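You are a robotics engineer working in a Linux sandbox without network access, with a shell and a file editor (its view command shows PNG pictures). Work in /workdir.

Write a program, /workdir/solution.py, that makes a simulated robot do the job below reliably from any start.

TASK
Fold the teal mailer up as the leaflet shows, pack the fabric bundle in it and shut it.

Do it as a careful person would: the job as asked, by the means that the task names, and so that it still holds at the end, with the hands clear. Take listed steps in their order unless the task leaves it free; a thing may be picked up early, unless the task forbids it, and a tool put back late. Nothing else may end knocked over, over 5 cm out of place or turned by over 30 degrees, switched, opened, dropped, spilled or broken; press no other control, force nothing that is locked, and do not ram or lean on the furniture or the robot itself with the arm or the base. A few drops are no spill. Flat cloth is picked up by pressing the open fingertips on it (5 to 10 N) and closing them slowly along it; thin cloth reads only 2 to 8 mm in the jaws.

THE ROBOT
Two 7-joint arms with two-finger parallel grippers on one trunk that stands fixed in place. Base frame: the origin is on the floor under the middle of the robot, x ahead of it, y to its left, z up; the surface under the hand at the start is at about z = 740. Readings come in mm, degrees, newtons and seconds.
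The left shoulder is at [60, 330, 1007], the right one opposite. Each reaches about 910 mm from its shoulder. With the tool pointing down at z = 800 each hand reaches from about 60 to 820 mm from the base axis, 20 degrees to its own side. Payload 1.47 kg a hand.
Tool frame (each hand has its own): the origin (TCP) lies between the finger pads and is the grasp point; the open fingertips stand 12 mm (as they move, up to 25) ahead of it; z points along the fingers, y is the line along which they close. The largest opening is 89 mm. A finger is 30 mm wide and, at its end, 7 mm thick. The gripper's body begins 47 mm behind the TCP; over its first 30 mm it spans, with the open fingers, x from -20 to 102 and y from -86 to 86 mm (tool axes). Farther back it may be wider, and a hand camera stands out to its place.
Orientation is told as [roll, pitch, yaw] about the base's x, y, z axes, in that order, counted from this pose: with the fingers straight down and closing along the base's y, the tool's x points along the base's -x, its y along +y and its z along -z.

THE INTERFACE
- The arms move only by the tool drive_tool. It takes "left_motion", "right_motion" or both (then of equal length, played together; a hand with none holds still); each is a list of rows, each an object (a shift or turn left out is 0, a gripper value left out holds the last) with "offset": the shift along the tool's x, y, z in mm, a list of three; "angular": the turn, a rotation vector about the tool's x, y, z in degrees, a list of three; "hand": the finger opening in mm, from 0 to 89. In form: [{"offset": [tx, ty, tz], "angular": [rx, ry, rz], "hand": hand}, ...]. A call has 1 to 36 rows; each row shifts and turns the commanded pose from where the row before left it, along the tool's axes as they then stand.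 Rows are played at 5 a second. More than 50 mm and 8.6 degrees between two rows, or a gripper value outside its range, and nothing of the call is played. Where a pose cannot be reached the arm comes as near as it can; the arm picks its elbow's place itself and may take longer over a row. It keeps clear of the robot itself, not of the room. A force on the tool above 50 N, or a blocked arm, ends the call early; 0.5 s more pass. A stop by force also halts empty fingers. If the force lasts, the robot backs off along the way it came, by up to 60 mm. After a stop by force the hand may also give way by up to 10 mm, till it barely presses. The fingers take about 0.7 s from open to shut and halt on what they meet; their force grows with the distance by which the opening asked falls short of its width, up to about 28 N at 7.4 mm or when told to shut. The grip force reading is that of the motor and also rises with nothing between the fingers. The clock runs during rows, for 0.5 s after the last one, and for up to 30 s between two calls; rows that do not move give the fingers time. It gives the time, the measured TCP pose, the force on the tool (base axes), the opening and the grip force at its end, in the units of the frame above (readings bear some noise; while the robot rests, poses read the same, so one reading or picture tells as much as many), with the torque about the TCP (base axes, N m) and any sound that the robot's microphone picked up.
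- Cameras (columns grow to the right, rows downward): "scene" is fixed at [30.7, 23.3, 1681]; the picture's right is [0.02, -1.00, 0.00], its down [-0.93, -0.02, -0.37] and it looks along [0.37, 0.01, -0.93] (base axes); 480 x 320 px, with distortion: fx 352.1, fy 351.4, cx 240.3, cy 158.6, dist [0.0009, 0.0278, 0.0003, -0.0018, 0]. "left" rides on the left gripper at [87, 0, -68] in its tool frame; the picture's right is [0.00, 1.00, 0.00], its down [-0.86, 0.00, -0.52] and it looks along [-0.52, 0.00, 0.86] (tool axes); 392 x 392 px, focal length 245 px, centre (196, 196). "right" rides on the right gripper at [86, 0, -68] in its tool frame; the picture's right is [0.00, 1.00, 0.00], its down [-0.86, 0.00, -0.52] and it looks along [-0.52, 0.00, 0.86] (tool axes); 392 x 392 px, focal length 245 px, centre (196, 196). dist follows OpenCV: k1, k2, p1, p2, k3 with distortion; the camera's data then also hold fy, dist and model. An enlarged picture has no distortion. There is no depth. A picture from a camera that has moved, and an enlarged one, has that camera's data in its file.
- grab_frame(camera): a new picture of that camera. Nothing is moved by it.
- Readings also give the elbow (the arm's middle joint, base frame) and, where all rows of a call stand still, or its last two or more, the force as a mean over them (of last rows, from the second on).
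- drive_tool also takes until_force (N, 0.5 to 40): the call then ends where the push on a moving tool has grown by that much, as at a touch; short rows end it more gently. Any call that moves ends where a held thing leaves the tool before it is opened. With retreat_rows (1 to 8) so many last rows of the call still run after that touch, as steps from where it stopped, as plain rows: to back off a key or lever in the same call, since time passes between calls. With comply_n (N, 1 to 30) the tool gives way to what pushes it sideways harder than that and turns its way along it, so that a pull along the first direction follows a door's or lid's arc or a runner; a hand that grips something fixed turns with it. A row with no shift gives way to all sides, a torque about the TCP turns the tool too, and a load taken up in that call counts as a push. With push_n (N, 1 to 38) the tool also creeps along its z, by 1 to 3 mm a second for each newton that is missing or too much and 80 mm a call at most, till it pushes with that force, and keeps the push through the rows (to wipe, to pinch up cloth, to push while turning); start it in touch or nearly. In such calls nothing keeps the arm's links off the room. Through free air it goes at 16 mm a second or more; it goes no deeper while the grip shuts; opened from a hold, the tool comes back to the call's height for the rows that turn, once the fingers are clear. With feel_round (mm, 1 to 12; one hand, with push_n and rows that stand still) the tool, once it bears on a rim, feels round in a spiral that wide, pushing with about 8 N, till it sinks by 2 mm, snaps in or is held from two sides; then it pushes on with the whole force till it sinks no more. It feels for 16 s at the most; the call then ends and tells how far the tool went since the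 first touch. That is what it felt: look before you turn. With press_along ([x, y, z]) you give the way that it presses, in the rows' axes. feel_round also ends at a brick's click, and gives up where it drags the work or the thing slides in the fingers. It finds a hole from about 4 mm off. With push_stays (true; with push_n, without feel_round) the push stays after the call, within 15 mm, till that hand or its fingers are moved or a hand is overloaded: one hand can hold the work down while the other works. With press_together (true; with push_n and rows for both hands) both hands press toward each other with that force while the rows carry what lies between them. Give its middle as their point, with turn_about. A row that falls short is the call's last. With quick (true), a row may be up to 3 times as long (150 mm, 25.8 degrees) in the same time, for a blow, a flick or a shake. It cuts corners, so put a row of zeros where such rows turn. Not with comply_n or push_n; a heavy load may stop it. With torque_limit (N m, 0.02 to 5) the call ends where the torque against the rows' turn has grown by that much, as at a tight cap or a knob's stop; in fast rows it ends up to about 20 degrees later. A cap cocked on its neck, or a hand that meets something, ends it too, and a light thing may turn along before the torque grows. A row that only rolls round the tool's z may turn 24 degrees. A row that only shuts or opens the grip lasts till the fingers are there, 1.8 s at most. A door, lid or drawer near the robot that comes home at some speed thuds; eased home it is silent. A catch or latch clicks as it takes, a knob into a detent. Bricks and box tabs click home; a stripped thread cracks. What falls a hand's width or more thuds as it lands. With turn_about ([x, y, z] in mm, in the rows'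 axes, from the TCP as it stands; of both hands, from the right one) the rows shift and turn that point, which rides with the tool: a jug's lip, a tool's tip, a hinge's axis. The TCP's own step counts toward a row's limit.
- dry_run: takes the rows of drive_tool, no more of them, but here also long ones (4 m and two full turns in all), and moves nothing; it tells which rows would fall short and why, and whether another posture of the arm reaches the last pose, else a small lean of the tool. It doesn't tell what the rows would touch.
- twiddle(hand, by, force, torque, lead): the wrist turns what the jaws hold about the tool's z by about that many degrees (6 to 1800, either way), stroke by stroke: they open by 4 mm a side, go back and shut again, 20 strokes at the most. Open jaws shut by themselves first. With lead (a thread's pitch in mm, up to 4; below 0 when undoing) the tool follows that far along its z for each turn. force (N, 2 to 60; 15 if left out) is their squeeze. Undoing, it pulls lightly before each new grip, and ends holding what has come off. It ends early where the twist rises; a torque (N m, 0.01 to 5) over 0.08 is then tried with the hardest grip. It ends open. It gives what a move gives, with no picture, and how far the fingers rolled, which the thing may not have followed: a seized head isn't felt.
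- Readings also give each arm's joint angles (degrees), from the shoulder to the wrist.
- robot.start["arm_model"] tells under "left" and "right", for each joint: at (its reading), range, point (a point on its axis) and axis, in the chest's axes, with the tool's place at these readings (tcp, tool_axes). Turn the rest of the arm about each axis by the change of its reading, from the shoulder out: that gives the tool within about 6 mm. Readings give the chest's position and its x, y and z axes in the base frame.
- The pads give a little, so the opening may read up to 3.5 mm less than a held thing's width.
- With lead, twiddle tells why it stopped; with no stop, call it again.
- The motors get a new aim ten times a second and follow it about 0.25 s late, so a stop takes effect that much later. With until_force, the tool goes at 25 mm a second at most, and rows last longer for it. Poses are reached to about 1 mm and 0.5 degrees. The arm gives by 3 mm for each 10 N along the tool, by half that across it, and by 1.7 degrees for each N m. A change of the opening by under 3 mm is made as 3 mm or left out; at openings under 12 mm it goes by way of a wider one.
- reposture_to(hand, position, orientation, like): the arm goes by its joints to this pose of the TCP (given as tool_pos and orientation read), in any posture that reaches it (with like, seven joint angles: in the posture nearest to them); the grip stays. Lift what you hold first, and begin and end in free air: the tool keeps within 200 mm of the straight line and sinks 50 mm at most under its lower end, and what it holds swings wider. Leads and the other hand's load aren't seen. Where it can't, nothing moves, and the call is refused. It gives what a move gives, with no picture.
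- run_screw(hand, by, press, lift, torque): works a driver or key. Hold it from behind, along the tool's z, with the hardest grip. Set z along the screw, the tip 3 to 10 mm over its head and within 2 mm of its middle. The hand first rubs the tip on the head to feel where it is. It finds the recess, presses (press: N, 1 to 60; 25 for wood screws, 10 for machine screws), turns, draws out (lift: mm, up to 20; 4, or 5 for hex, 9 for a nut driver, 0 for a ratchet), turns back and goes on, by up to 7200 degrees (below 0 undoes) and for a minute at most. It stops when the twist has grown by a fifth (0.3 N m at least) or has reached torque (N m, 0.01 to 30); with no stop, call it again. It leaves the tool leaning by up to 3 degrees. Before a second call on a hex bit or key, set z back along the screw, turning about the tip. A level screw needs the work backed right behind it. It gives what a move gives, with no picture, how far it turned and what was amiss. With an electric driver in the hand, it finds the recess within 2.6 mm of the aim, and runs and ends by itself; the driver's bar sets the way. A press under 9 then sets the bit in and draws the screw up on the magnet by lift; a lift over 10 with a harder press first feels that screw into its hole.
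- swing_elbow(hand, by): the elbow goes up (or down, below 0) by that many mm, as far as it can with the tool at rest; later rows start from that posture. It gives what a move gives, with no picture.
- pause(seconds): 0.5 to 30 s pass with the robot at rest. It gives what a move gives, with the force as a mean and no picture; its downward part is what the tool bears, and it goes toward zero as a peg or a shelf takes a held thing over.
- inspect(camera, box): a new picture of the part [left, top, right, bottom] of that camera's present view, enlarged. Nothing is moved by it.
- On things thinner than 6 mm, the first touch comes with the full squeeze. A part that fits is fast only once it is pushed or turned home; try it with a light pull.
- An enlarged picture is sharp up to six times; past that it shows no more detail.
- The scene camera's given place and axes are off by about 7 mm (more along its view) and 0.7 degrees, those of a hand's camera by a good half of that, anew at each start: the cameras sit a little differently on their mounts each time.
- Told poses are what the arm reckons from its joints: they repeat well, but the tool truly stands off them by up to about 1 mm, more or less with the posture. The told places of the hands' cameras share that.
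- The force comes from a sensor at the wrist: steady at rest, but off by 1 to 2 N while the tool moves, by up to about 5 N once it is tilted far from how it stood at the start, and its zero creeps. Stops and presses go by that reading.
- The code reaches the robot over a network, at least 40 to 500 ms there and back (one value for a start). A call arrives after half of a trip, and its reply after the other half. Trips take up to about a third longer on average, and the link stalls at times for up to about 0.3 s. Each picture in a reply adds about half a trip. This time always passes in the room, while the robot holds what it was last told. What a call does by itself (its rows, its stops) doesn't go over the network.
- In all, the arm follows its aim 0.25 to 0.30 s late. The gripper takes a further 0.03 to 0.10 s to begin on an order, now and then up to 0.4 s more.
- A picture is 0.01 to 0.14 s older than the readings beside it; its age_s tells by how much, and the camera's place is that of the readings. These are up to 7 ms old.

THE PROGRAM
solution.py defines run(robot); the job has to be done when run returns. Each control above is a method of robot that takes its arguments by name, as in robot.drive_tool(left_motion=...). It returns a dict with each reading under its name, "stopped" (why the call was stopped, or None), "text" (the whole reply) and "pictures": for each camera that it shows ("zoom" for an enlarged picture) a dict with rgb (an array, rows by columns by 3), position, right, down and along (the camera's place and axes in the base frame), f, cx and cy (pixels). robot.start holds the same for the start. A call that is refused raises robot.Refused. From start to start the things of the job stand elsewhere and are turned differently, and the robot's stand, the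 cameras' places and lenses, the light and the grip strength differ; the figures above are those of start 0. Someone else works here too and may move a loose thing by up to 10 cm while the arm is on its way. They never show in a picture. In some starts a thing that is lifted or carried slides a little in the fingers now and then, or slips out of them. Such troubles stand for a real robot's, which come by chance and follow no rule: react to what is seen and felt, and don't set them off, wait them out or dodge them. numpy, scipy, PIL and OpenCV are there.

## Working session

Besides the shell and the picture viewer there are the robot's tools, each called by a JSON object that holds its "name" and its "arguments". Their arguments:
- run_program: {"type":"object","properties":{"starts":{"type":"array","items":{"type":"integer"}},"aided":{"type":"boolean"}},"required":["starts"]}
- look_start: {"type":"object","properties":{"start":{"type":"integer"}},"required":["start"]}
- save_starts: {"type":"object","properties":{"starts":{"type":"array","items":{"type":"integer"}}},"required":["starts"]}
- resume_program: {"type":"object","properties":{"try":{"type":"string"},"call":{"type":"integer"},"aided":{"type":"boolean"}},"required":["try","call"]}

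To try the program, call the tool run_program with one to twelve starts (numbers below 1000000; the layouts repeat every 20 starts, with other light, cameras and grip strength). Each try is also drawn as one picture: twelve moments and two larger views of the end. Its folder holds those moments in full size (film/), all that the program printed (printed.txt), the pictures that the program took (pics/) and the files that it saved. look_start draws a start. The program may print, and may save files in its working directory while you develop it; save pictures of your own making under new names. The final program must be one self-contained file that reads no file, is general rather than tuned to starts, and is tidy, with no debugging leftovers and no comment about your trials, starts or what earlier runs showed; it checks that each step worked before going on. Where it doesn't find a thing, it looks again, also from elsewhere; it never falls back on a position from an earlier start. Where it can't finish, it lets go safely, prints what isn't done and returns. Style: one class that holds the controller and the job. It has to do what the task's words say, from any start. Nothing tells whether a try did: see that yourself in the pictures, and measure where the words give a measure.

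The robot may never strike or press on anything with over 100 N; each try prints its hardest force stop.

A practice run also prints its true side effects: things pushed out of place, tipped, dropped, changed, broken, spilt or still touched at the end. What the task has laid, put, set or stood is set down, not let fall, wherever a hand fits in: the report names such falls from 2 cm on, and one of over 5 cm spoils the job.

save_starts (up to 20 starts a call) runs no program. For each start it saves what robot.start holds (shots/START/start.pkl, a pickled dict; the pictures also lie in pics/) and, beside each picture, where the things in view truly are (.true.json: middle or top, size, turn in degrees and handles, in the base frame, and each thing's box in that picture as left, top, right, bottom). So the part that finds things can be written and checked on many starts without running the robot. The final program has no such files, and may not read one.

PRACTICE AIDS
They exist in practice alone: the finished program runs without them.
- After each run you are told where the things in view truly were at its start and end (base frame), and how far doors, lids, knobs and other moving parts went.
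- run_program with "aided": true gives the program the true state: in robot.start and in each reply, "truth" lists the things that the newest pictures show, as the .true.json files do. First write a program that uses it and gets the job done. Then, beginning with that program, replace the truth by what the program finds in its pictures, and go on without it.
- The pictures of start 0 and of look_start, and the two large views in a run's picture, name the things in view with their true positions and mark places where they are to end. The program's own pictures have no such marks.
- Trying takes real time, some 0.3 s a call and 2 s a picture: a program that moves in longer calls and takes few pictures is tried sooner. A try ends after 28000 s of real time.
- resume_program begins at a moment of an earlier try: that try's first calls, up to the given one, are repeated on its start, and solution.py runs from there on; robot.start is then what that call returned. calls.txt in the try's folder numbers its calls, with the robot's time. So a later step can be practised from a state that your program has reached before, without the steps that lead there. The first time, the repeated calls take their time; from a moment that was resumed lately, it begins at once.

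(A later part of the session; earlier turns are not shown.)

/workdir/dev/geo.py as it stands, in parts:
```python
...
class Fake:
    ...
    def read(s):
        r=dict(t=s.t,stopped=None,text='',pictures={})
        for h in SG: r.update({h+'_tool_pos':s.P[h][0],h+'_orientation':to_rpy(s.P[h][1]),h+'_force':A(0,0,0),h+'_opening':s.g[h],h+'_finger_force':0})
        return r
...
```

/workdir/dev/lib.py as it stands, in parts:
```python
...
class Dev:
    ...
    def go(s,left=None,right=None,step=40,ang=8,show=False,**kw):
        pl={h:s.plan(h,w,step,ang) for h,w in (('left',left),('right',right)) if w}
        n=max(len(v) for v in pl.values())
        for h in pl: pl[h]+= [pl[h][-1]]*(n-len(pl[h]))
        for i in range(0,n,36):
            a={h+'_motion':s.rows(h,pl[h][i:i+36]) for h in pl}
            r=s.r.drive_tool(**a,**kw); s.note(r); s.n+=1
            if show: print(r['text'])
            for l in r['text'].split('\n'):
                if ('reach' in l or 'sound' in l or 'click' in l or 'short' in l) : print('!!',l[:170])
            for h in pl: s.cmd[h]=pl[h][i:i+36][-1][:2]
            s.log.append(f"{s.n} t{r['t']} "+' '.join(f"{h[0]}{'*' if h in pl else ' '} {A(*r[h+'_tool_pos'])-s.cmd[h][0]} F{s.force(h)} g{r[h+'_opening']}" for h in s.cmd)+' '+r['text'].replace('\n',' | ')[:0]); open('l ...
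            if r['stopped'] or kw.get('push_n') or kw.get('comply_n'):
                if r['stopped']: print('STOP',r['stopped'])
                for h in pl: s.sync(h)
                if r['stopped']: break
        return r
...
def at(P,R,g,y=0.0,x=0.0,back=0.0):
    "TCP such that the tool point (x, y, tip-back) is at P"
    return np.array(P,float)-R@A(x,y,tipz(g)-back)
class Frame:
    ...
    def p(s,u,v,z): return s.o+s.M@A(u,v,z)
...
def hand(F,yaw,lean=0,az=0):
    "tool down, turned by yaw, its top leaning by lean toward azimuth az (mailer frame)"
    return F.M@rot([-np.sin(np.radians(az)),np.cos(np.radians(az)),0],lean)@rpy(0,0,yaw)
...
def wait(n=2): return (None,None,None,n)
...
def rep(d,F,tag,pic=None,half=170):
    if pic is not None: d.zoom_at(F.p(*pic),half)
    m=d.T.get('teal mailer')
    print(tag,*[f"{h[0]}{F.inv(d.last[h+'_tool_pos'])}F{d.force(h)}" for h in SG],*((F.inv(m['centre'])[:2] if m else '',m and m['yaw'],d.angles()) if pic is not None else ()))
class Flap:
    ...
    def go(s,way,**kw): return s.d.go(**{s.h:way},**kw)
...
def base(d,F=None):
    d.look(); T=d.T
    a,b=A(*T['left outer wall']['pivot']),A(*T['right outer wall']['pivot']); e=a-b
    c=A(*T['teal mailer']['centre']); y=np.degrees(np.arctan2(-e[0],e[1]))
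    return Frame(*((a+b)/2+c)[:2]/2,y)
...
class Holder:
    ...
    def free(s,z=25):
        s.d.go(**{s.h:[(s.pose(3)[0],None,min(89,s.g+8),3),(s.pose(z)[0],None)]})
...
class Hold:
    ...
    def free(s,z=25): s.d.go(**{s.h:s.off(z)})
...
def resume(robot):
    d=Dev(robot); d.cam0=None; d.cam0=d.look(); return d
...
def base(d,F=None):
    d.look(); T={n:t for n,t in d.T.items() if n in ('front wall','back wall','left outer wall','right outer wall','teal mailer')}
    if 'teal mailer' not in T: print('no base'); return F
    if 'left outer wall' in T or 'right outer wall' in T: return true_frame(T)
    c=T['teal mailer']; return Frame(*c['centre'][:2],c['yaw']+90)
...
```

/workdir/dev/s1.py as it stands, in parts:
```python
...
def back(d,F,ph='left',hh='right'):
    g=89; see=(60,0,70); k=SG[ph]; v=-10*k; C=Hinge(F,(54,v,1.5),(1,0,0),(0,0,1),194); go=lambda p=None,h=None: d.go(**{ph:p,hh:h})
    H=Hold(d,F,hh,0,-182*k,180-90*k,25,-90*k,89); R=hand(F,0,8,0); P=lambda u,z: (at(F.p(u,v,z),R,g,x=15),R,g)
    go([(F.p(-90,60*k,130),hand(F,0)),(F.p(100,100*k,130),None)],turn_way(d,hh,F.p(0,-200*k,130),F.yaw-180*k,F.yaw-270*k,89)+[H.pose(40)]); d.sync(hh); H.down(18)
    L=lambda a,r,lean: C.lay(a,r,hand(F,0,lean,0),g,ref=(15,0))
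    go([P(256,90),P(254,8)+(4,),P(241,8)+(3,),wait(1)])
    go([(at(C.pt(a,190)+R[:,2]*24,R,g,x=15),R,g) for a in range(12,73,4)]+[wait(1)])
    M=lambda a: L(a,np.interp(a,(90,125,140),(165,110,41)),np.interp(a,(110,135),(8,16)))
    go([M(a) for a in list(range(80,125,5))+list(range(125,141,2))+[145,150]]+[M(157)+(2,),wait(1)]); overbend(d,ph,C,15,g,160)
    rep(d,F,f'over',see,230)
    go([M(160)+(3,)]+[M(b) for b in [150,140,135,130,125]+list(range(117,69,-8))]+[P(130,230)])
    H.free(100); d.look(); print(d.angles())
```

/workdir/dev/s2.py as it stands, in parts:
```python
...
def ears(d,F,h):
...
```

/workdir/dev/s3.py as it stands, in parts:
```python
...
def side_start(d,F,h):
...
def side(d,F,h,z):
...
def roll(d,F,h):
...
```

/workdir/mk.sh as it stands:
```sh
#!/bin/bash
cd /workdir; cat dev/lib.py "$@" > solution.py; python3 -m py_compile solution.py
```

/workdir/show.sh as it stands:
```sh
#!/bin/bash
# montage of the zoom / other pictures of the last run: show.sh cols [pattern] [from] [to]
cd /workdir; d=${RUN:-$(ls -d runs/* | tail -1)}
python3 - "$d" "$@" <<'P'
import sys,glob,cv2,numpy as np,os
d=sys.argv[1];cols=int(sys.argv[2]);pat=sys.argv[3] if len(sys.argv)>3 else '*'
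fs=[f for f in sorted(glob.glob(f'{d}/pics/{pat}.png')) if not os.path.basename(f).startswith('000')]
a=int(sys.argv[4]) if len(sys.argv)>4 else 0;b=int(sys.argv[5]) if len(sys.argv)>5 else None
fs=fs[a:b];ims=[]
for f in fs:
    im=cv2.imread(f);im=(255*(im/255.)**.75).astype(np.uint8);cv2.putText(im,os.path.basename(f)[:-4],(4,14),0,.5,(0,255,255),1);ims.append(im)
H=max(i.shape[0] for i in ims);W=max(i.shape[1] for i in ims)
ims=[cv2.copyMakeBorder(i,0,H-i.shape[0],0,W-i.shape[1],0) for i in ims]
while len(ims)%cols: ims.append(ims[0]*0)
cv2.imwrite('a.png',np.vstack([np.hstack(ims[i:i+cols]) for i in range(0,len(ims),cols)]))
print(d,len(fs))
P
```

{"name": "resume_program", "arguments": {"try": "042_start15", "call": 43, "aided": true}}

```text
start 15: the program ran to its end; ended at 130 s after 22 calls; force stops 0; side effects: club box back is still touched; club box lid is still touched; club box right inner is still touched; picture: runs/043_start15/film.png
truly, at the start (base frame, mm): teal mailer middle [398.0, 80.0, 741.0], turned -92.0 degrees; fabric bundle middle [529.0, -235.0, 755.0], turned 160.0 degrees; teal mailer inside top [402.0, 80.0, 743.0], turned -92.0 degrees; teal mailer left outer wall middle [402.0, 207.0, 741.0], turned to 0.0 degrees (shut 90.0, open 0.0); teal mailer left back ear middle [478.0, 201.0, 741.0], turned to 0.0 degrees (shut 90.0, open 0.0); teal mailer left wall top middle [403.0, 234.0, 741.0], turned to 0.0 degrees (shut 90.0, open 0.0); teal mailer left inner wall middle [403.0, 260.0, 741.0], turned to 0.0 degrees (shut 90.0, open 0.0); teal mailer left front ear middle [325.0, 206.0, 741.0], turned to -0.0 degrees (shut 90.0, open 0.0); teal mailer back wall middle [475.0, 78.0, 741.0], turned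 to -0.0 degrees (shut 90.0, open 0.0); teal mailer right inner wall middle [392.0, -100.0, 741.0], turned to 0.0 degrees (shut 90.0, open 0.0); teal mailer left lid wing middle [556.0, 184.0, 741.0], turned to 0.0 degrees (shut 90.0, open 0.0); teal mailer right wall top middle [393.0, -74.0, 741.0], turned to 0.0 degrees (shut 90.0, open 0.0); teal mailer front wall middle [320.0, 83.0, 741.0], turned to 0.0 degrees (shut 90.0, open 0.0); teal mailer right back ear middle [470.0, -45.0, 741.0], turned to 0.0 degrees (shut 90.0, open 0.0); teal mailer right outer wall middle [394.0, -47.0, 741.0], turned to 0.0 degrees (shut 90.0, open 0.0); teal mailer lid middle [551.0, 75.0, 741.0], turned to -0.0 degrees (shut 90.0, open 0.0)
truly, at the end (base frame, mm): teal mailer middle [370.0, 64.0, 741.0], turned -90.0 degrees; fabric bundle middle [529.0, -235.0, 755.0], turned 160.0 degrees; teal mailer inside top [374.0, 64.0, 743.0], turned -90.0 degrees; teal mailer right inner wall middle [371.0, -117.0, 741.0], turned to 0.4 degrees (shut 90.0, open 0.0); teal mailer back wall middle [405.0, 64.0, 755.0], turned to 145.2 degrees (shut 90.0, open 0.0); teal mailer right wall top middle [371.0, -90.0, 741.0], turned to -0.4 degrees (shut 90.0, open 0.0); teal mailer right outer wall middle [371.0, -63.0, 741.0], turned to 0.0 degrees (shut 90.0, open 0.0); teal mailer right back ear middle [411.0, -58.0, 761.0], turned to -19.4 degrees (shut 90.0, open 0.0); teal mailer lid middle [341.0, 63.0, 797.0], turned to 2.1 degrees (shut 90.0, open 0.0); teal mailer right lid wing middle [340.0, -45.0, 798.0], turned to 0.1 degrees (shut 90.0, open 0.0); teal mailer right front ear middle [303.0, -55.0, 764.0], turned to -37.0 degrees (shut 90.0, open 0.0); teal mailer front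 wall middle [317.0, 63.0, 765.0], turned to 91.5 degrees (shut 90.0, open 0.0); teal mailer left back ear middle [410.0, 186.0, 761.0], turned to -19.4 degrees (shut 90.0, open 0.0); teal mailer tuck flap middle [280.0, 63.0, 836.0], turned to 1.2 degrees (shut 90.0, open 0.0); teal mailer left lid wing middle [340.0, 172.0, 798.0], turned to 0.1 degrees (shut 90.0, open 0.0); teal mailer left outer wall middle [370.0, 191.0, 741.0], turned to 0.0 degrees (shut 90.0, open 0.0)
truly, parts that move: teal mailer left outer wall turns from 90 (shut) to 0 (open) degrees: 0 at the start, 0 to 1.5 on the way, 0 at the end; teal mailer left back ear turns from 90 (shut) to 0 (open) degrees: 0 at the start, -19.4 to 0.1 on the way, -19.4 at the end; teal mailer left wall top turns from 90 (shut) to 0 (open) degrees: 0 at the start, 0 to 0 on the way, -0 at the end; teal mailer left inner wall turns from 90 (shut) to 0 (open) degrees: 0 at the start, 0 to 0 on the way, -0 at the end; teal mailer left front ear turns from 90 (shut) to 0 (open) degrees: -0 at the start, -73.1 to -0 on the way, -37 at the end; teal mailer back wall turns from 90 (shut) to 0 (open) degrees: -0 at the start, -0 to 145.2 on the way, 145.2 at the end; teal mailer right inner wall turns from 90 (shut) to 0 (open) degrees: 0 at the start, 0 to 0.5 on the way, 0.4 at the end; teal mailer left lid wing turns from 90 (shut) to 0 (open) degrees: 0 at the start, 0 to 0.1 on the way, 0.1 at the end
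BW=61 FW=92 L=13 RFE=-37 RIW=0 TF=3
[ 69.4  -9.7 165.9] [1.5 0.4 0.5] BW=79 FW=92 L=11 RFE=-37 RIW=0 TF=3
[ 41.4  -9.4 157.8] [ 1.2 -0.4  0.1] BW=90 FW=92 L=9 RFE=-37 RIW=0 TF=2
[ 20.1  -9.7 146.7] [-2.9  3.4 16.6] BW=102 FW=92 L=8 RFE=-37 RIW=0 TF=1
[  2.3 -10.1 116.8] [ 1.  -0.3  1.7] BW=113 FW=92 LFE=-37 L=7 RFE=-37 TF=1
[-7.9 -9.7 93. ] [ 1.  -0.5  0.7] BW=123 FW=92 LFE=-37 L=6 RFE=-37 RIW=0 TF=1
[-2.5 -9.6 73.9] [0.8 0.5 1.9] BW=129 FW=92 L=5 RFE=-37 TF=1
[ 4.8 -9.4 56.3] [0.6 0.4 2.2] BW=134 FW=92 L=5 RFE=-37 TF=1
[ 16.  -10.5  42.3] [0.4 0.2 6.5] BW=137 FW=92 LBE=-3 L=5 RBE=-3 RFE=-37 TF=1
[ 23.2 -10.7  32. ] [ 0.4  0.8 12. ] BW=141 FW=92 LBE=-9 L=2 RBE=-9 RFE=-37 TF=1
[ 21.5 -10.8  29.7] [ 0.3  1.4 14. ] BW=144 FW=92 LBE=-16 L=2 RBE=-16 RFE=-37 TF=1
```

```bash
cd /workdir
python3 - <<'E'
s=open('dev/s1.py').read()
s=s.replace("np.interp(a,(90,125,140),(165,110,41)),np.interp(a,(110,135),(8,16))","np.interp(a,(128,138),(168,40)),np.interp(a,(105,128,140,155),(8,18,18,10))")
s=s.replace("list(range(80,125,5))+list(range(125,141,2))+[145,150]","list(range(80,126,5))+list(range(128,139))+[144,150]")
s=s.replace("[150,140,135,130,125]+list(range(117,69,-8))","[150,140,136,134,132,130,128]+list(range(120,69,-8))")
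open('dev/s1.py','w').write(s)
E
cat > dev/m.py <<'E'
def run(robot):
    d=resume(robot); F=base(d); back(d,F)
    if d.T['back wall']['now']<80: return
    for h in ('right','left'): F=base(d); ears(d,F,h)
    if min(d.T.get(n,{'now':90})['now'] for n in ('left back ear','left front ear','right back ear','right front ear'))<70: return
    F=base(d); z=side_start(d,F,'left'); side(d,F,'left',z); roll(d,F,'left')
E
./mk.sh dev/s1.py dev/s2.py dev/s3.py dev/m.py
```

```text
(no output)
```

{"name": "resume_program", "arguments": {"try": "042_start15", "call": 37, "aided": true}}

```text
start 15: the program ran to its end; ended at 306 s after 102 calls; force stops 1, the hardest at 60 N; side effects: club box is still touched; picture: runs/044_start15/film.png
truly, at the start (base frame, mm): teal mailer middle [398.0, 80.0, 741.0], turned -92.0 degrees; fabric bundle middle [529.0, -235.0, 755.0], turned 160.0 degrees; teal mailer inside top [402.0, 80.0, 743.0], turned -92.0 degrees; teal mailer left outer wall middle [402.0, 207.0, 741.0], turned to 0.0 degrees (shut 90.0, open 0.0); teal mailer left back ear middle [478.0, 201.0, 741.0], turned to 0.0 degrees (shut 90.0, open 0.0); teal mailer left wall top middle [403.0, 234.0, 741.0], turned to 0.0 degrees (shut 90.0, open 0.0); teal mailer left inner wall middle [403.0, 260.0, 741.0], turned to 0.0 degrees (shut 90.0, open 0.0); teal mailer left front ear middle [325.0, 206.0, 741.0], turned to -0.0 degrees (shut 90.0, open 0.0); teal mailer back wall middle [475.0, 78.0, 741.0], turned to -0.0 degrees (shut 90.0, open 0.0); teal mailer right inner wall middle [392.0, -100.0, 741.0], turned to 0.0 degrees (shut 90.0, open 0.0); teal mailer left lid wing middle [556.0, 184.0, 741.0], turned to 0.0 degrees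 (shut 90.0, open 0.0); teal mailer right wall top middle [393.0, -74.0, 741.0], turned to 0.0 degrees (shut 90.0, open 0.0); teal mailer front wall middle [320.0, 83.0, 741.0], turned to 0.0 degrees (shut 90.0, open 0.0); teal mailer right back ear middle [470.0, -45.0, 741.0], turned to 0.0 degrees (shut 90.0, open 0.0); teal mailer right outer wall middle [394.0, -47.0, 741.0], turned to 0.0 degrees (shut 90.0, open 0.0); teal mailer lid middle [551.0, 75.0, 741.0], turned to -0.0 degrees (shut 90.0, open 0.0)
truly, at the end (base frame, mm): teal mailer middle [380.0, 63.0, 741.0], turned -89.0 degrees; fabric bundle middle [529.0, -235.0, 755.0], turned 160.0 degrees; teal mailer inside top [384.0, 63.0, 743.0], turned -89.0 degrees; teal mailer front wall middle [324.0, 61.0, 765.0], turned to 84.4 degrees (shut 90.0, open 0.0); teal mailer right front ear middle [349.0, -39.0, 766.0], turned to 87.1 degrees (shut 90.0, open 0.0); teal mailer left wall top middle [378.0, 163.0, 789.0], turned to 79.9 degrees (shut 90.0, open 0.0); teal mailer right back ear middle [415.0, -39.0, 766.0], turned to 85.0 degrees (shut 90.0, open 0.0); teal mailer left lid wing middle [441.0, 173.0, 842.0], turned to 0.1 degrees (shut 90.0, open 0.0); teal mailer back wall middle [436.0, 64.0, 765.0], turned to 84.5 degrees (shut 90.0, open 0.0); teal mailer right outer wall middle [383.0, -64.0, 742.0], turned to 0.1 degrees (shut 90.0, open 0.0); teal mailer left inner wall middle [378.0, 159.0, 767.0], turned to 99.1 degrees (shut 90.0, open 0.0); teal mailer left outer wall middle [378.0, 166.0, 765.0], turned to 89.4 degrees (shut 90.0, open 0.0); teal mailer left front ear middle [345.0, 162.0, 766.0], turned to 89.4 degrees (shut 90.0, open 0.0); teal mailer right wall top middle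 [383.0, -91.0, 742.0], turned to 0.0 degrees (shut 90.0, open 0.0); teal mailer lid middle [443.0, 64.0, 841.0], turned to 0.7 degrees (shut 90.0, open 0.0); teal mailer right lid wing middle [445.0, -45.0, 842.0], turned to 0.1 degrees (shut 90.0, open 0.0)
truly, parts that move: teal mailer left outer wall turns from 90 (shut) to 0 (open) degrees: 0 at the start, 0 to 91.2 on the way, 89.4 at the end; teal mailer left back ear turns from 90 (shut) to 0 (open) degrees: 0 at the start, -71.7 to 159.3 on the way, 89.4 at the end; teal mailer left wall top turns from 90 (shut) to 0 (open) degrees: 0 at the start, 0 to 92 on the way, 79.9 at the end; teal mailer left inner wall turns from 90 (shut) to 0 (open) degrees: 0 at the start, 0 to 101.5 on the way, 99.1 at the end; teal mailer left front ear turns from 90 (shut) to 0 (open) degrees: -0 at the start, -73.1 to 155.6 on the way, 89.4 at the end; teal mailer back wall turns from 90 (shut) to 0 (open) degrees: -0 at the start, -0 to 160.9 on the way, 84.5 at the end; teal mailer right inner wall turns from 90 (shut) to 0 (open) degrees: 0 at the start, 0 to 0.5 on the way, 0.2 at the end; teal mailer left lid wing turns from 90 (shut) to 0 (open) degrees: 0 at the start, 0 to 0.1 on the way, 0.1 at the end
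1.6] -89.0 BW=85 FW=83 LBE=86 LFE=84 L=1 RBE=85 RFE=87 TF=22
edge l[  1.4 217.4  25. ]F[1.2 7.2 3.2] r[-15.  -41.6  26.4]F[ 0.  -1.  24.7]
r 48.66178868600349 z -1.3600000000000136
15 48.7 [2.2 6.7 0.3] [3.8, 3.5, 3.0]
27 47.8 [0.8 7.6 0.9] [2.0, 10.9, 10.7]
36 47.4 [-0.1  7.3  1.8] [0.3, 18.8, 16.0]
54 46.9 [-0.2  5.   2.5] [-0.0, 29.8, 24.7]
root l[  0.1 194.3  28.5]F[-0.4  4.   3. ] r[-14.9 -41.9  26.4]F[-0.2 -1.6 24.8] [1.  0.9] -89.0 BW=85 FW=83 LBE=86 LFE=84 LIW=20 LOW=7 LWT=25 L=1 RBE=85 RFE=87
55 l[  0.2 150.9  49.5]F[0.2 1.7 0. ] r[-14.9 -41.9  26.4]F[-0.3 -1.7 25.1] [1.  0.9] -89.0 BW=85 FW=83 LBE=86 LFE=84 LIW=10 LOW=57 LWT=13 L=1 RBE=85 RFE=87
90 l[ -0.  124.3  59.1]F[-0.1  4.5  0.6] r[-14.9 -41.9  26.4]F[-0.3 -1.9 25.5] [1.  0.9] -89.0 BW=85 FW=83 LBE=90 LFE=90 LIW=10 LOW=90 LWT=13 L=1 RBE=85 RFE=87
free l[  0.  195.9  63.9]F[ 0.3 -0.2 -0.3] r[-14.9 -41.9  26.4]F[-0.1 -1.4 24.2] [1.  0.9] -89.0 BW=85 FW=83 LBE=86 LFE=84 LIW=10 LOW=46 LWT=13 L=1 RBE=85 RFE=87
reposture left 277.0 [17.9, -29.5, -6.3, 133.9, -2.9, 75.4, -141.4]
roll 6 g54.0 l[-19.2 138.9  95.7]F[ 0.6  0.8 -0.1] r[-14.8 -41.8  26.4]F[-1.5 -2.8 26.1] [1.  0.9] -89.0 BW=85 FW=83 LBE=88 LFE=88 LIW=12 LOW=84 LWT=16 L=1 RBE=85 RFE=87
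roll 10 g50.8 l[-16.4  94.1  79.5]F[0.9 1.1 1.4] r[-14.8 -41.7  26.4]F[-1.3 -2.7 26. ] [1.  0.9] -89.0 BW=85 FW=83 LBE=91 LFE=90 LIW=23 LOW=91 LWT=48 L=1 RBE=85 RFE=87
roll 13 g54.8 l[-16.4  89.7  58.6]F[0.6 2.5 0.7] r[-14.7 -41.7  26.4]F[-1.3 -2.6 25.7] [1.  0.9] -89.0 BW=84 FW=82 LBE=100 LFE=97 LIW=22 LOW=91 LWT=77 L=1 RBE=85 RFE=87
roll 16 g42.4 l[-13.9  90.8  47. ]F[-1.   1.9  3.5] r[-14.7 -41.7  26.4]F[-1.3 -2.6 25.7] [1.  0.9] -89.0 BW=84 FW=83 LBE=97 LFE=96 LIW=42 LOW=91 LWT=85 L=1 RBE=85 RFE=87
STOP stopped in row 4 (left hand): the held thing left the tool; the commanded pose is now the 
roll 19 g24.4 l[-10.8  95.8  38.3]F[-2.2  2.9  2.5] r[-14.7 -41.7  26.5]F[-1.9 -3.5 28.4] [2.  1.9] -89.0 BW=84 FW=84 LBE=89 LFE=90 LIW=66 LOW=89 LWT=92 L=1 RBE=85 RFE=87
roll 21 g9.6 l[ -9.6 101.4  37.8]F[-2.4  6.3  6.6] r[-14.5 -41.6  26.4]F[-1.4 -2.9 27.9] [2.  1.9] -89.0 BW=84 FW=84 LBE=90 LFE=90 LIW=101 LOW=90 LWT=79 L=1 RBE=85 RFE=87
shut g9.2 l[ -9.5 101.6  37.7]F[-2.2  5.   5.3] r[-14.5 -41.6  26.4]F[-1.5 -3.3 28.2] [2.  1.9] -89.0 BW=84 FW=84 LBE=90 LFE=90 LIW=101 LOW=90 LWT=80 L=1 RBE=85 RFE=87
done l[-10.1  99.9 115.6]F[-0.1  0.5 -0.5] r[-14.4 -41.5  26.5]F[-0.1 -2.8 27.3] [2.  1.9] -89.0 BW=84 FW=84 LBE=89 LFE=89 LIW=99 LOW=89 LWT=80 L=1 RBE=85 RFE=87
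```

```bash
cd /workdir; head -24 runs/044_start15/printed.txt | cut -c1-190; ls runs/044_start15/pics | tail -8; tail -22 runs/044_start15/calls.txt | tr '\n' ';'; ./show.sh 3 '*' -6
```

```text
  est 143.2 38.4 [ 5.5  1.  13.2]
  est 146.9 38.4 [ 6.1  2.  17.5]
  est 150.0 38.6 [ 5.4  2.9 20.3]
  est 152.9 38.5 [ 6.3  2.5 24.1]
  est 156.2 38.5 [ 6.4  3.4 26.7]
  est 162.4 38.6 [ 6.5  3.  25. ]
over l[ 34.5 -10.5  24. ]F[ 6.5  3.  25. ] r[  -0.3 -172.    19.5]F[ 0.   0.5 16. ] [-1.8  0. ] -90.0 BW=161 FW=91 LBE=-72 L=-10 RBE=-72 RFE=-37 TF=1
BW=94 FW=91 LBE=-36 L=2 RBE=-36 RFE=-37 TF=1
STOP stopped in row 10 (left hand): the force on the tool passed its limit at 60 N (the reading
held l[-12.3  41.9  26.8]F[-2.4  2.  30.3] r[ 127.5 -139.1  145.1]F[-0.1  0.2  0.3]
back ear l[-12.2  41.9  26.8]F[-2.4  1.9 30.5] r[ 26.6 -74.1  47.6]F[-0.8  0.   0.3] [ 8.  -3.6] -89.0 BW=88 FW=89 LBE=-28 LFE=-37 L=1 RBE=156 RFE=-37
front ear l[-12.   41.8  26.8]F[-1.8  1.7 29.7] r[-24.6 -78.7  47.4]F[ 0.4 -0.1 -0.1] [ 9.  -3.6] -89.0 BW=87 FW=82 LBE=-28 LFE=-37 L=1 RBE=85 RFE=161
done l[-13.4  43.3 127.7]F[0.4 0.2 0.6] r[ -16.3 -176.9  146.2]F[0.  0.3 0. ] [ 8.  -3.6] -89.0 BW=87 FW=81 LFE=-37 L=1 RBE=85 RFE=87 TF=22
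reposture left 183.2 [8.3, -29.3, 1.8, 133.8, 0.9, 75.4, 100.7]
reposture right 188.6 [30.9, -20.0, -2.1, 126.7, -0.5, 73.3, -141.5]
held l[126.2 137.2  71.4]F[ 0.4 -0.4 -0.3] r[-14.8 -41.4  26.2]F[-1.8 -0.9 25.4]
back ear l[23.8 77.5 41.5]F[-0.1  0.2 -0.3] r[-14.7 -41.4  26.2]F[-1.3 -0.8 25.1] [1.2 1.6] -89.0 BW=85 FW=81 LBE=159 LFE=-37 L=1 RBE=85 RFE=87
front ear l[-28.   81.7  41.7]F[0.8 0.5 0.1] r[-14.6 -41.4  26.2]F[-1.2 -0.9 25.2] [1.2 1.6] -89.0 BW=85 FW=83 LBE=86 LFE=156 L=1 RBE=85 RFE=87
done l[-18.  179.2 141.5]F[ 0.1 -0.1 -0.3] r[-15.8 -43.3 124. ]F[0.1 0.3 0.1] [1.2 1.6] -89.0 BW=85 FW=83 LBE=86 LFE=84 L=1 RBE=85 RFE=87 TF=22
edge l[  1.4 217.4  25. ]F[1.2 7.2 3.2] r[-15.  -41.6  26.4]F[ 0.  -1.  24.7]
r 48.66178868600349 z -1.3600000000000136
15 48.7 [2.2 6.7 0.3] [3.8, 3.5, 3.0]
27 47.8 [0.8 7.6 0.9] [2.0, 10.9, 10.7]
36 47.4 [-0.1  7.3  1.8] [0.3, 18.8, 16.0]
164_zoom.json
164_zoom.png
165_left.json
165_left.png
168_zoom.json
168_zoom.png
169_left.json
169_left.png
118 277.0 s reposture_to;119 279.2 s drive_tool;120 281.6 s drive_tool;121 282.0 s inspect;122 284.2 s drive_tool;123 284.7 s inspect;124 286.8 s drive_tool;125 287.2 s inspect;126 289.2 s drive_tool;127 289.7 s inspect;128 292.1 s drive_tool;129 293.7 s drive_tool;130 294.1 s inspect;131 296.5 s drive_tool;132 296.9 s inspect;133 297.6 s grab_frame;134 299.8 s drive_tool;135 300.2 s inspect;136 300.9 s grab_frame;137 303.9 s drive_tool;138 304.5 s inspect;139 305.1 s grab_frame;runs/044_start15 6
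```

View /workdir/a.png

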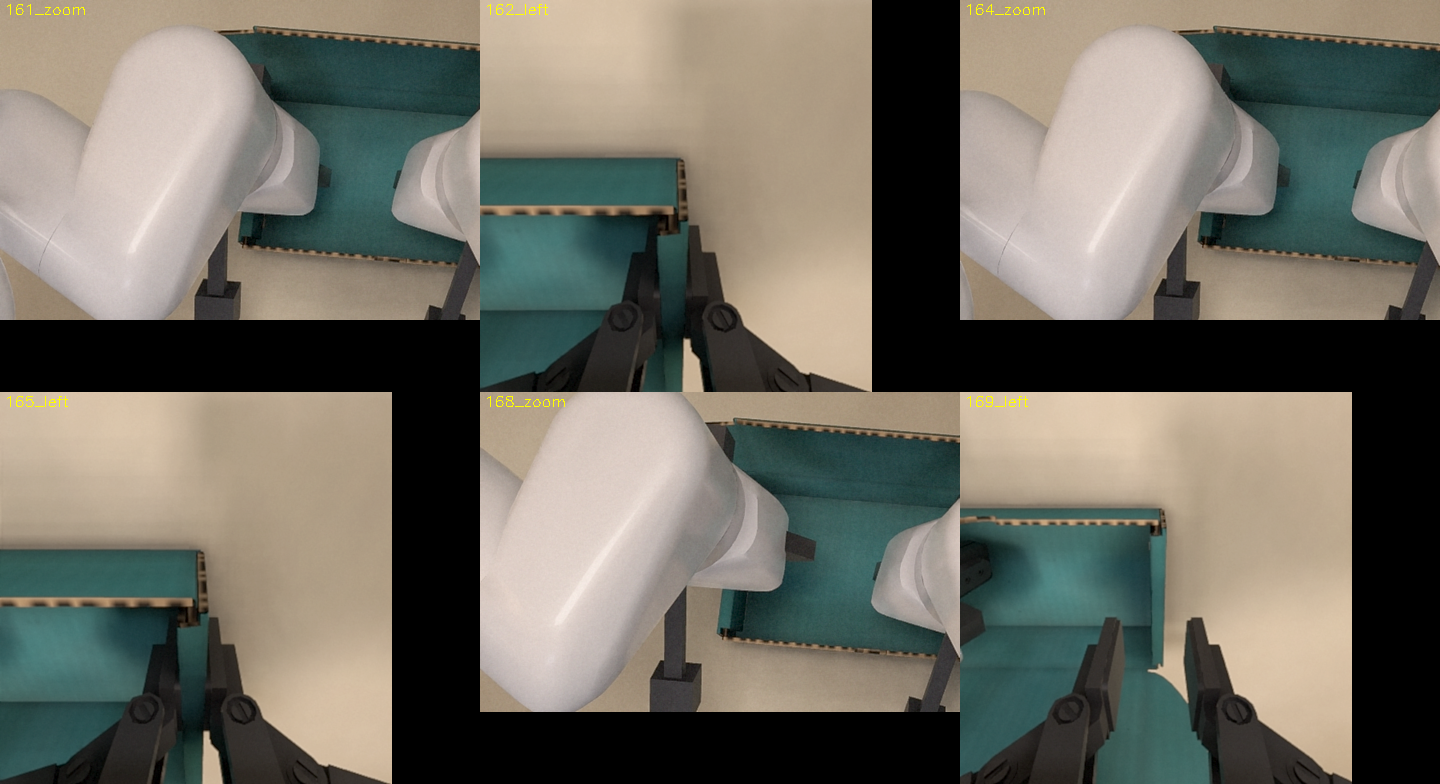

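```bash
cd /workdir
cat > dev/m.py <<'E'
def run(robot):
    d=resume(robot); F=base(d); h='left'; s=1; see=(0,100,30); R=hand(F,0); P=lambda z: (at(F.p(-12,99*s,z),R,0),R,0)
    d.go(left=[P(85)+(3,),P(52)+(5,),wait(1)])
    for z in (48,45,42,39,36):
        r=d.go(left=[P(z)+(2,),wait(1)]); rep(d,F,f'z{z}',see,110)
    print(r.keys(),r['text'])
    d.go(left=[P(55)+(3,),P(120)]); rep(d,F,'free',see,110)
    o='right'; H=Hold(d,F,o,-16,-40*s,-10*s,8,-90*s,0); H.x=0; H.free(100)
    h='right'; F=base(d); z=side_start(d,F,h); side(d,F,h,z); roll(d,F,h)
E
sed -i "s/'click' in l or 'short' in l) : print/'click' in l or 'short' in l or 'hear' in l or 'micro' in l) : print/" dev/lib.py
./mk.sh dev/s1.py dev/s2.py dev/s3.py dev/m.py
```

```text
(no output)
```

{"name": "resume_program", "arguments": {"try": "044_start15", "call": 139, "aided": true}}

```text
start 15: the program ran to its end; ended at 410 s after 66 calls; force stops 2, the hardest at 60 N; side effects: club box is still touched; picture: runs/045_start15/film.png
truly, at the start (base frame, mm): teal mailer middle [398.0, 80.0, 741.0], turned -92.0 degrees; fabric bundle middle [529.0, -235.0, 755.0], turned 160.0 degrees; teal mailer inside top [402.0, 80.0, 743.0], turned -92.0 degrees; teal mailer left outer wall middle [402.0, 207.0, 741.0], turned to 0.0 degrees (shut 90.0, open 0.0); teal mailer left back ear middle [478.0, 201.0, 741.0], turned to 0.0 degrees (shut 90.0, open 0.0); teal mailer left wall top middle [403.0, 234.0, 741.0], turned to 0.0 degrees (shut 90.0, open 0.0); teal mailer left inner wall middle [403.0, 260.0, 741.0], turned to 0.0 degrees (shut 90.0, open 0.0); teal mailer left front ear middle [325.0, 206.0, 741.0], turned to -0.0 degrees (shut 90.0, open 0.0); teal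 mailer back wall middle [475.0, 78.0, 741.0], turned to -0.0 degrees (shut 90.0, open 0.0); teal mailer right inner wall middle [392.0, -100.0, 741.0], turned to 0.0 degrees (shut 90.0, open 0.0); teal mailer left lid wing middle [556.0, 184.0, 741.0], turned to 0.0 degrees (shut 90.0, open 0.0); teal mailer right wall top middle [393.0, -74.0, 741.0], turned to 0.0 degrees (shut 90.0, open 0.0); teal mailer front wall middle [320.0, 83.0, 741.0], turned to 0.0 degrees (shut 90.0, open 0.0); teal mailer right back ear middle [470.0, -45.0, 741.0], turned to 0.0 degrees (shut 90.0, open 0.0); teal mailer right outer wall middle [394.0, -47.0, 741.0], turned to 0.0 degrees (shut 90.0, open 0.0); teal mailer lid middle [551.0, 75.0, 741.0], turned to -0.0 degrees (shut 90.0, open 0.0)
truly, at the end (base frame, mm): teal mailer middle [389.0, 100.0, 741.0], turned -90.0 degrees; fabric bundle middle [529.0, -235.0, 755.0], turned 160.0 degrees; teal mailer inside top [393.0, 100.0, 743.0], turned -90.0 degrees; teal mailer front wall middle [334.0, 100.0, 765.0], turned to 88.3 degrees (shut 90.0, open 0.0); teal mailer back wall middle [443.0, 101.0, 765.0], turned to 88.6 degrees (shut 90.0, open 0.0); teal mailer right lid wing middle [445.0, -8.0, 843.0], turned to 0.1 degrees (shut 90.0, open 0.0); teal mailer left inner wall middle [388.0, 197.0, 765.0], turned to 86.1 degrees (shut 90.0, open 0.0); teal mailer left front ear middle [357.0, 200.0, 764.0], turned to 89.4 degrees (shut 90.0, open 0.0); teal mailer right front ear middle [351.0, -17.0, 764.0], turned to 43.1 degrees (shut 90.0, open 0.0); teal mailer left wall top middle [388.0, 200.0, 788.0], turned to 93.0 degrees (shut 90.0, open 0.0); teal mailer left outer wall middle [388.0, 204.0, 765.0], turned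 to 89.4 degrees (shut 90.0, open 0.0); teal mailer lid middle [444.0, 101.0, 841.0], turned to 0.9 degrees (shut 90.0, open 0.0); teal mailer right inner wall middle [390.0, -78.0, 756.0], turned to 4.3 degrees (shut 90.0, open 0.0); teal mailer right back ear middle [421.0, -2.0, 764.0], turned to 84.5 degrees (shut 90.0, open 0.0); teal mailer right wall top middle [390.0, -53.0, 747.0], turned to 11.7 degrees (shut 90.0, open 0.0); teal mailer right outer wall middle [390.0, -27.0, 744.0], turned to 5.4 degrees (shut 90.0, open 0.0)
truly, parts that move: teal mailer left outer wall turns from 90 (shut) to 0 (open) degrees: 0 at the start, 0 to 91.3 on the way, 89.4 at the end; teal mailer left back ear turns from 90 (shut) to 0 (open) degrees: 0 at the start, -71.7 to 159.1 on the way, 89.4 at the end; teal mailer left wall top turns from 90 (shut) to 0 (open) degrees: 0 at the start, 0 to 94.2 on the way, 93 at the end; teal mailer left inner wall turns from 90 (shut) to 0 (open) degrees: 0 at the start, 0 to 99.7 on the way, 86.1 at the end; teal mailer left front ear turns from 90 (shut) to 0 (open) degrees: -0 at the start, -37.1 to 156.1 on the way, 89.4 at the end; teal mailer back wall turns from 90 (shut) to 0 (open) degrees: -0 at the start, -0 to 160.9 on the way, 88.6 at the end; teal mailer right inner wall turns from 90 (shut) to 0 (open) degrees: 0 at the start, 0 to 15.6 on the way, 4.3 at the end; teal mailer left lid wing turns from 90 (shut) to 0 (open) degrees: 0 at the start, 0 to 0.1 on the way, 0.1 at the end
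 [  0.8 -10.3   1. ] [2.3, 3.7, 3.3]
27 47.7 [ 0.2 -8.   2. ] [1.8, 10.7, 10.5]
36 47.6 [ 0.3 -8.4  3. ] [0.3, 17.5, 15.4]
54 48.1 [ 0.1 -4.   1.5] [8.5, 27.2, 15.6]
STOP stopped in row 8 (left hand): the force on the tool passed its limit at 50 N (the readings
root l[-13.1  45.6  27.7]F[0.1 0.4 0.1] r[   3.1 -219.    28. ]F[0.2 0.1 3.1] [3.  7.3] -88.0 BW=88 FW=88 LBE=89 LFE=89 LIW=86 LOW=89 LWT=93 L=1 RBE=85 RIW=4 RWT=10
55 l[-14.5  45.7  27.4]F[-0.2  0.8  2.8] r[  -0.4 -151.6   49.2]F[ 0.8 -2.1  1.2] [ 4.5 27.3] -89.0 BW=88 FW=88 LBE=89 LFE=89 LIW=86 LOW=89 LWT=93 RBE=85 RFE=87 RIW=14 ROW=24 RWT=28
90 l[-14.3  45.7  27.5]F[0.2 0.3 2.1] r[   0.1 -123.4   59. ]F[ 0.  -1.6  0.9] [ 6.8 40.2] -89.0 BW=88 FW=88 LFE=89 LIW=86 LOW=89 LWT=93 L=1 RBE=85 RFE=87 RIW=12 ROW=40 RWT=26
free l[-14.3  45.7  27.4]F[-0.2  0.1  2.4] r[  -0.4 -195.7   64.1]F[ 0.5 -0.2  0.5] [ 6.8 40.2] -89.0 BW=88 FW=88 LBE=89 LFE=89 LIW=86 LOW=89 LWT=93 L=1 RBE=85 RFE=87 RIW=5 ROW=18 RWT=13
reposture right 384.4 [26.4, -18.2, 1.5, 125.1, 0.6, 73.1, -129.8]
roll 6 g54.0 l[-14.3  45.6  27.4]F[-0.1  0.   2.1] r[ -19.3 -138.2   95.2]F[ 0.  -0.3  0.8] [ 6.8 40.2] -89.0 BW=89 FW=88 LBE=89 LFE=89 LIW=86 LOW=89 LWT=93 L=1 RFE=87 RIW=5 ROW=18 RWT=13
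roll 10 g50.8 l[-14.3  45.6  27.4]F[0.  0.1 2.3] r[-17.1 -93.5  77.9]F[ 0.4 -0.4  0.7] [ 6.8 40.2] -89.0 BW=89 FW=88 LFE=89 LIW=86 LOW=89 LWT=93 L=1 RBE=85 RFE=87 RIW=5 ROW=18 RWT=13
roll 13 g53.6 l[-14.3  45.6  27.4]F[ 0.  -0.1  2.2] r[-16.5 -88.   57.2]F[ 0.1 -0.3  0.8] [ 6.8 40.2] -89.0 BW=89 FW=88 LFE=89 LIW=86 LOW=89 LWT=93 L=1 RBE=85 RFE=87 RIW=5 ROW=18 RWT=13
roll 16 g42.0 l[-14.3  45.6  27.4]F[0.  0.  2.2] r[-12.7 -90.1  44.9]F[0.2 0.  0.8] [ 6.8 40.2] -89.0 BW=89 FW=88 LFE=89 LIW=86 LOW=89 LWT=93 L=1 RBE=85 RFE=70 RIW=4 ROW=13 RWT=12
roll 19 g23.6 l[-14.2  45.6  27.4]F[ 0.  -0.2  2.2] r[-10.1 -94.7  37.5]F[0.4 0.5 1. ] [ 6.8 40.2] -89.0 BW=89 FW=88 LFE=89 LIW=86 LOW=89 LWT=93 L=1 RBE=85 RFE=46 RIW=4 ROW=6 RWT=12
roll 21 g10.4 l[-14.3  45.6  27.4]F[-0.2  0.   2.3] r[-10.1 -99.9  34.8]F[ 0.8 -0.2  0.4] [ 5.8 39.3] -89.0 BW=89 FW=88 LFE=89 LIW=86 LOW=89 LWT=93 L=1 RBE=85 RFE=34 RIW=4 ROW=4 RWT=12
shut g5.6 l[-14.5  45.3  27.4]F[-0.8 -0.7  2.4] r[ -9.6 -99.6  34.9]F[0.5 2.1 0.8] [ 5.8 38.3] -89.0 BW=89 FW=88 LFE=89 LIW=86 LOW=89 LWT=93 L=1 RBE=85 RFE=35 RIW=4 ROW=4 RWT=12
done l[-14.4  45.7  27.4]F[ 0.3 -0.1  2.2] r[ -10.7 -100.7  114.6]F[-0.3 -0.1  0.1] [ 5.8 38.3] -90.0 BW=89 FW=88 LFE=89 LIW=86 LOW=89 LWT=93 L=1 RBE=85 RFE=43 RIW=4 ROW=5 RWT=12
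```

```bash
cd /workdir; head -40 runs/045_start15/printed.txt | cut -c1-330
```

```text
z48 l[-12.   98.5  75.2]F[-1.8  0.8  4.9] r[-19.3 -43.   27. ]F[-0.8 -0.3  3.2] [ 0.2 -0. ] -89.0 BW=88 FW=88 LBE=90 LFE=90 LIW=98 LOW=90 LWT=81 L=1 RBE=85 RFE=87
z45 l[-12.   98.   74.9]F[-4.3  1.1 11.1] r[-19.2 -43.   27.1]F[-0.4  0.   2.7] [ 0.2 -0. ] -89.0 BW=88 FW=88 LBE=90 LFE=90 LIW=98 LOW=90 LWT=82 L=1 RBE=85 RFE=87
z42 l[-11.9  97.8  74.2]F[-6.9  2.6 18. ] r[-19.2 -43.   27.1]F[-0.1  0.1  2.5] [ 0.2 -0. ] -89.0 BW=88 FW=88 LBE=90 LFE=90 LIW=91 LOW=91 LWT=88 L=1 RBE=85 RFE=87
z39 l[-11.7  97.6  73.7]F[-9.3  4.  23.5] r[-19.1 -43.   27.1]F[ 0.5 -0.3  2.4] [ 0.2 -0. ] -89.0 BW=88 FW=88 LBE=90 LFE=90 LIW=87 LOW=91 LWT=93 L=1 RBE=85 RFE=87
z36 l[-11.4  97.3  73.6]F[-12.5   4.   30.9] r[-19.2 -43.1  27.1]F[ 0.8 -0.3  2.2] [ 0.2 -0. ] -89.0 BW=88 FW=88 LBE=90 LFE=90 LIW=87 LOW=91 LWT=94 L=1 RBE=85 RFE=87
dict_keys(['stopped', 'text', 't', 'left_tool_pos', 'left_orientation', 'left_force', 'left_torque', 'left_opening', 'left_finger_force', 'left_joint angles', 'left_elbow', 'right_tool_pos', 'right_orientation', 'right_force', 'right_torque', 'right_opening', 'right_finger_force', 'right_joint angles', 'right_elbow', "left joint
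left_tool_pos: [369.2, 160.0, 813.6]
left_orientation: [-0.3, 0.1, 1.2]
left_force: [-12.5, 4.0, 30.9]
left_torque: [0.05, 0.18, -0.01]
left_opening: 0.0
left_finger_force: 22.3
left_joint angles: [44.7, -5.8, -16.5, 152.2, -2.3, 33.3, -148.6]
left_elbow: [85.2, 325.9, 1304.0]
right_tool_pos: [364.6, 19.5, 767.1]
right_orientation: [9.1, 0.2, -8.8]
right_force: [0.8, -0.3, 2.2]
right_torque: [0.01, -0.04, 0.0]
right_opening: 0.0
right_finger_force: 22.7
right_joint angles: [38.6, 16.8, 9.1, 136.7, 8.0, 19.5, -131.3]
right_elbow: [159.9, -239.8, 1272.9]
left joints allow a turn about the tool's z of: [20.0, -320.0]
chest position: [-0.7, -0.1, 1006.9]
chest axes: [[1.0, 0.0, 0.0007], [0.0, 1.0, 0.0001], [-0.0007, -0.0001, 1.0]]
stops so far: 1, the hardest at 60 N
free l[-11.6  99.4 144.5]F[-0.4 -0.2  0. ] r[-19.1 -43.1  27. ]F[ 0.2 -0.7  2.9] [ 0.2 -0. ] -89.0 BW=88 FW=88 LFE=89 LIW=86 LOW=89 LWT=93 L=1 RBE=85 RFE=87 TF=22
reposture right 334.0 [21.8, -18.2, 5.7, 125.0, 1.7, 73.0, 115.2]
edge l[-14.9  41.8  26.5]F[-2.   1.2 28.4] r[   0.8 -216.8   24.7]F[ 0.2 -9.   5.3]
r 46.28571428571428 z -0.9600000000000364
15 46.3 [  0.8 -10.3   1. ] [2.3, 3.7, 3.3]
27 47.7 [ 0.2 -8.   2. ] [1.8, 10.7, 10.5]
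36 47.6 [ 0.3 -8.4  3. ] [0.3, 17.5, 15.4]
54 48.1 [ 0.1 -4.   1.5] [8.5, 27.2, 15.6]
STOP stopped in row 8 (left hand): the force on the tool passed its limit at 50 N (the readings
root l[-13.1  45.6  27.7]F[0.1 0.4 0.1] r[   3.1 -219.    28. ]F[0.2 0.1 3.1] [3.  7.3] -88.0 BW=88 FW=88 LBE=89 LFE=89 LIW=86 LOW=89 LWT=93 L=1 RBE=85 RIW=4 RWT=10
55 l[-14.5  45.7  27.4]F[-0.2  0.8  2.8] r[  -0.4 -151.6   49.2]F[ 0.8 -2.1  1.2] [ 4.5 27.3] -89.0 BW=88 FW=88 LBE=89 LFE=89 LIW=86 LOW=89 LWT=93 RBE=85 RFE=87 RIW=14 ROW=24 RWT=28
90 l[-14.3  45.7  27.5]F[0.2 0.3 2.1] r[   0.1 -123.4   59. ]F[ 0.  -1.6  0.9] [ 6.8 40.2] -89.0 BW=88 FW=88 LFE=89 LIW=86 LOW=89 LWT=93 L=1 RBE=85 RFE=87 RIW=12 ROW=40 RWT=26
free l[-14.3  45.7  27.4]F[-0.2  0.1  2.4] r[  -0.4 -195.7   64.1]F[ 0.5 -0.2  0.5] [ 6.8 40.2] -89.0 BW=88 FW=88 LBE=89 LFE=89 LIW=86 LOW=89 LWT=93 L=1 RBE=85 RFE=87 RIW=5 ROW=18 RWT=13
reposture right 384.4 [26.4, -18.2, 1.5, 125.1, 0.6, 73.1, -129.8]
```

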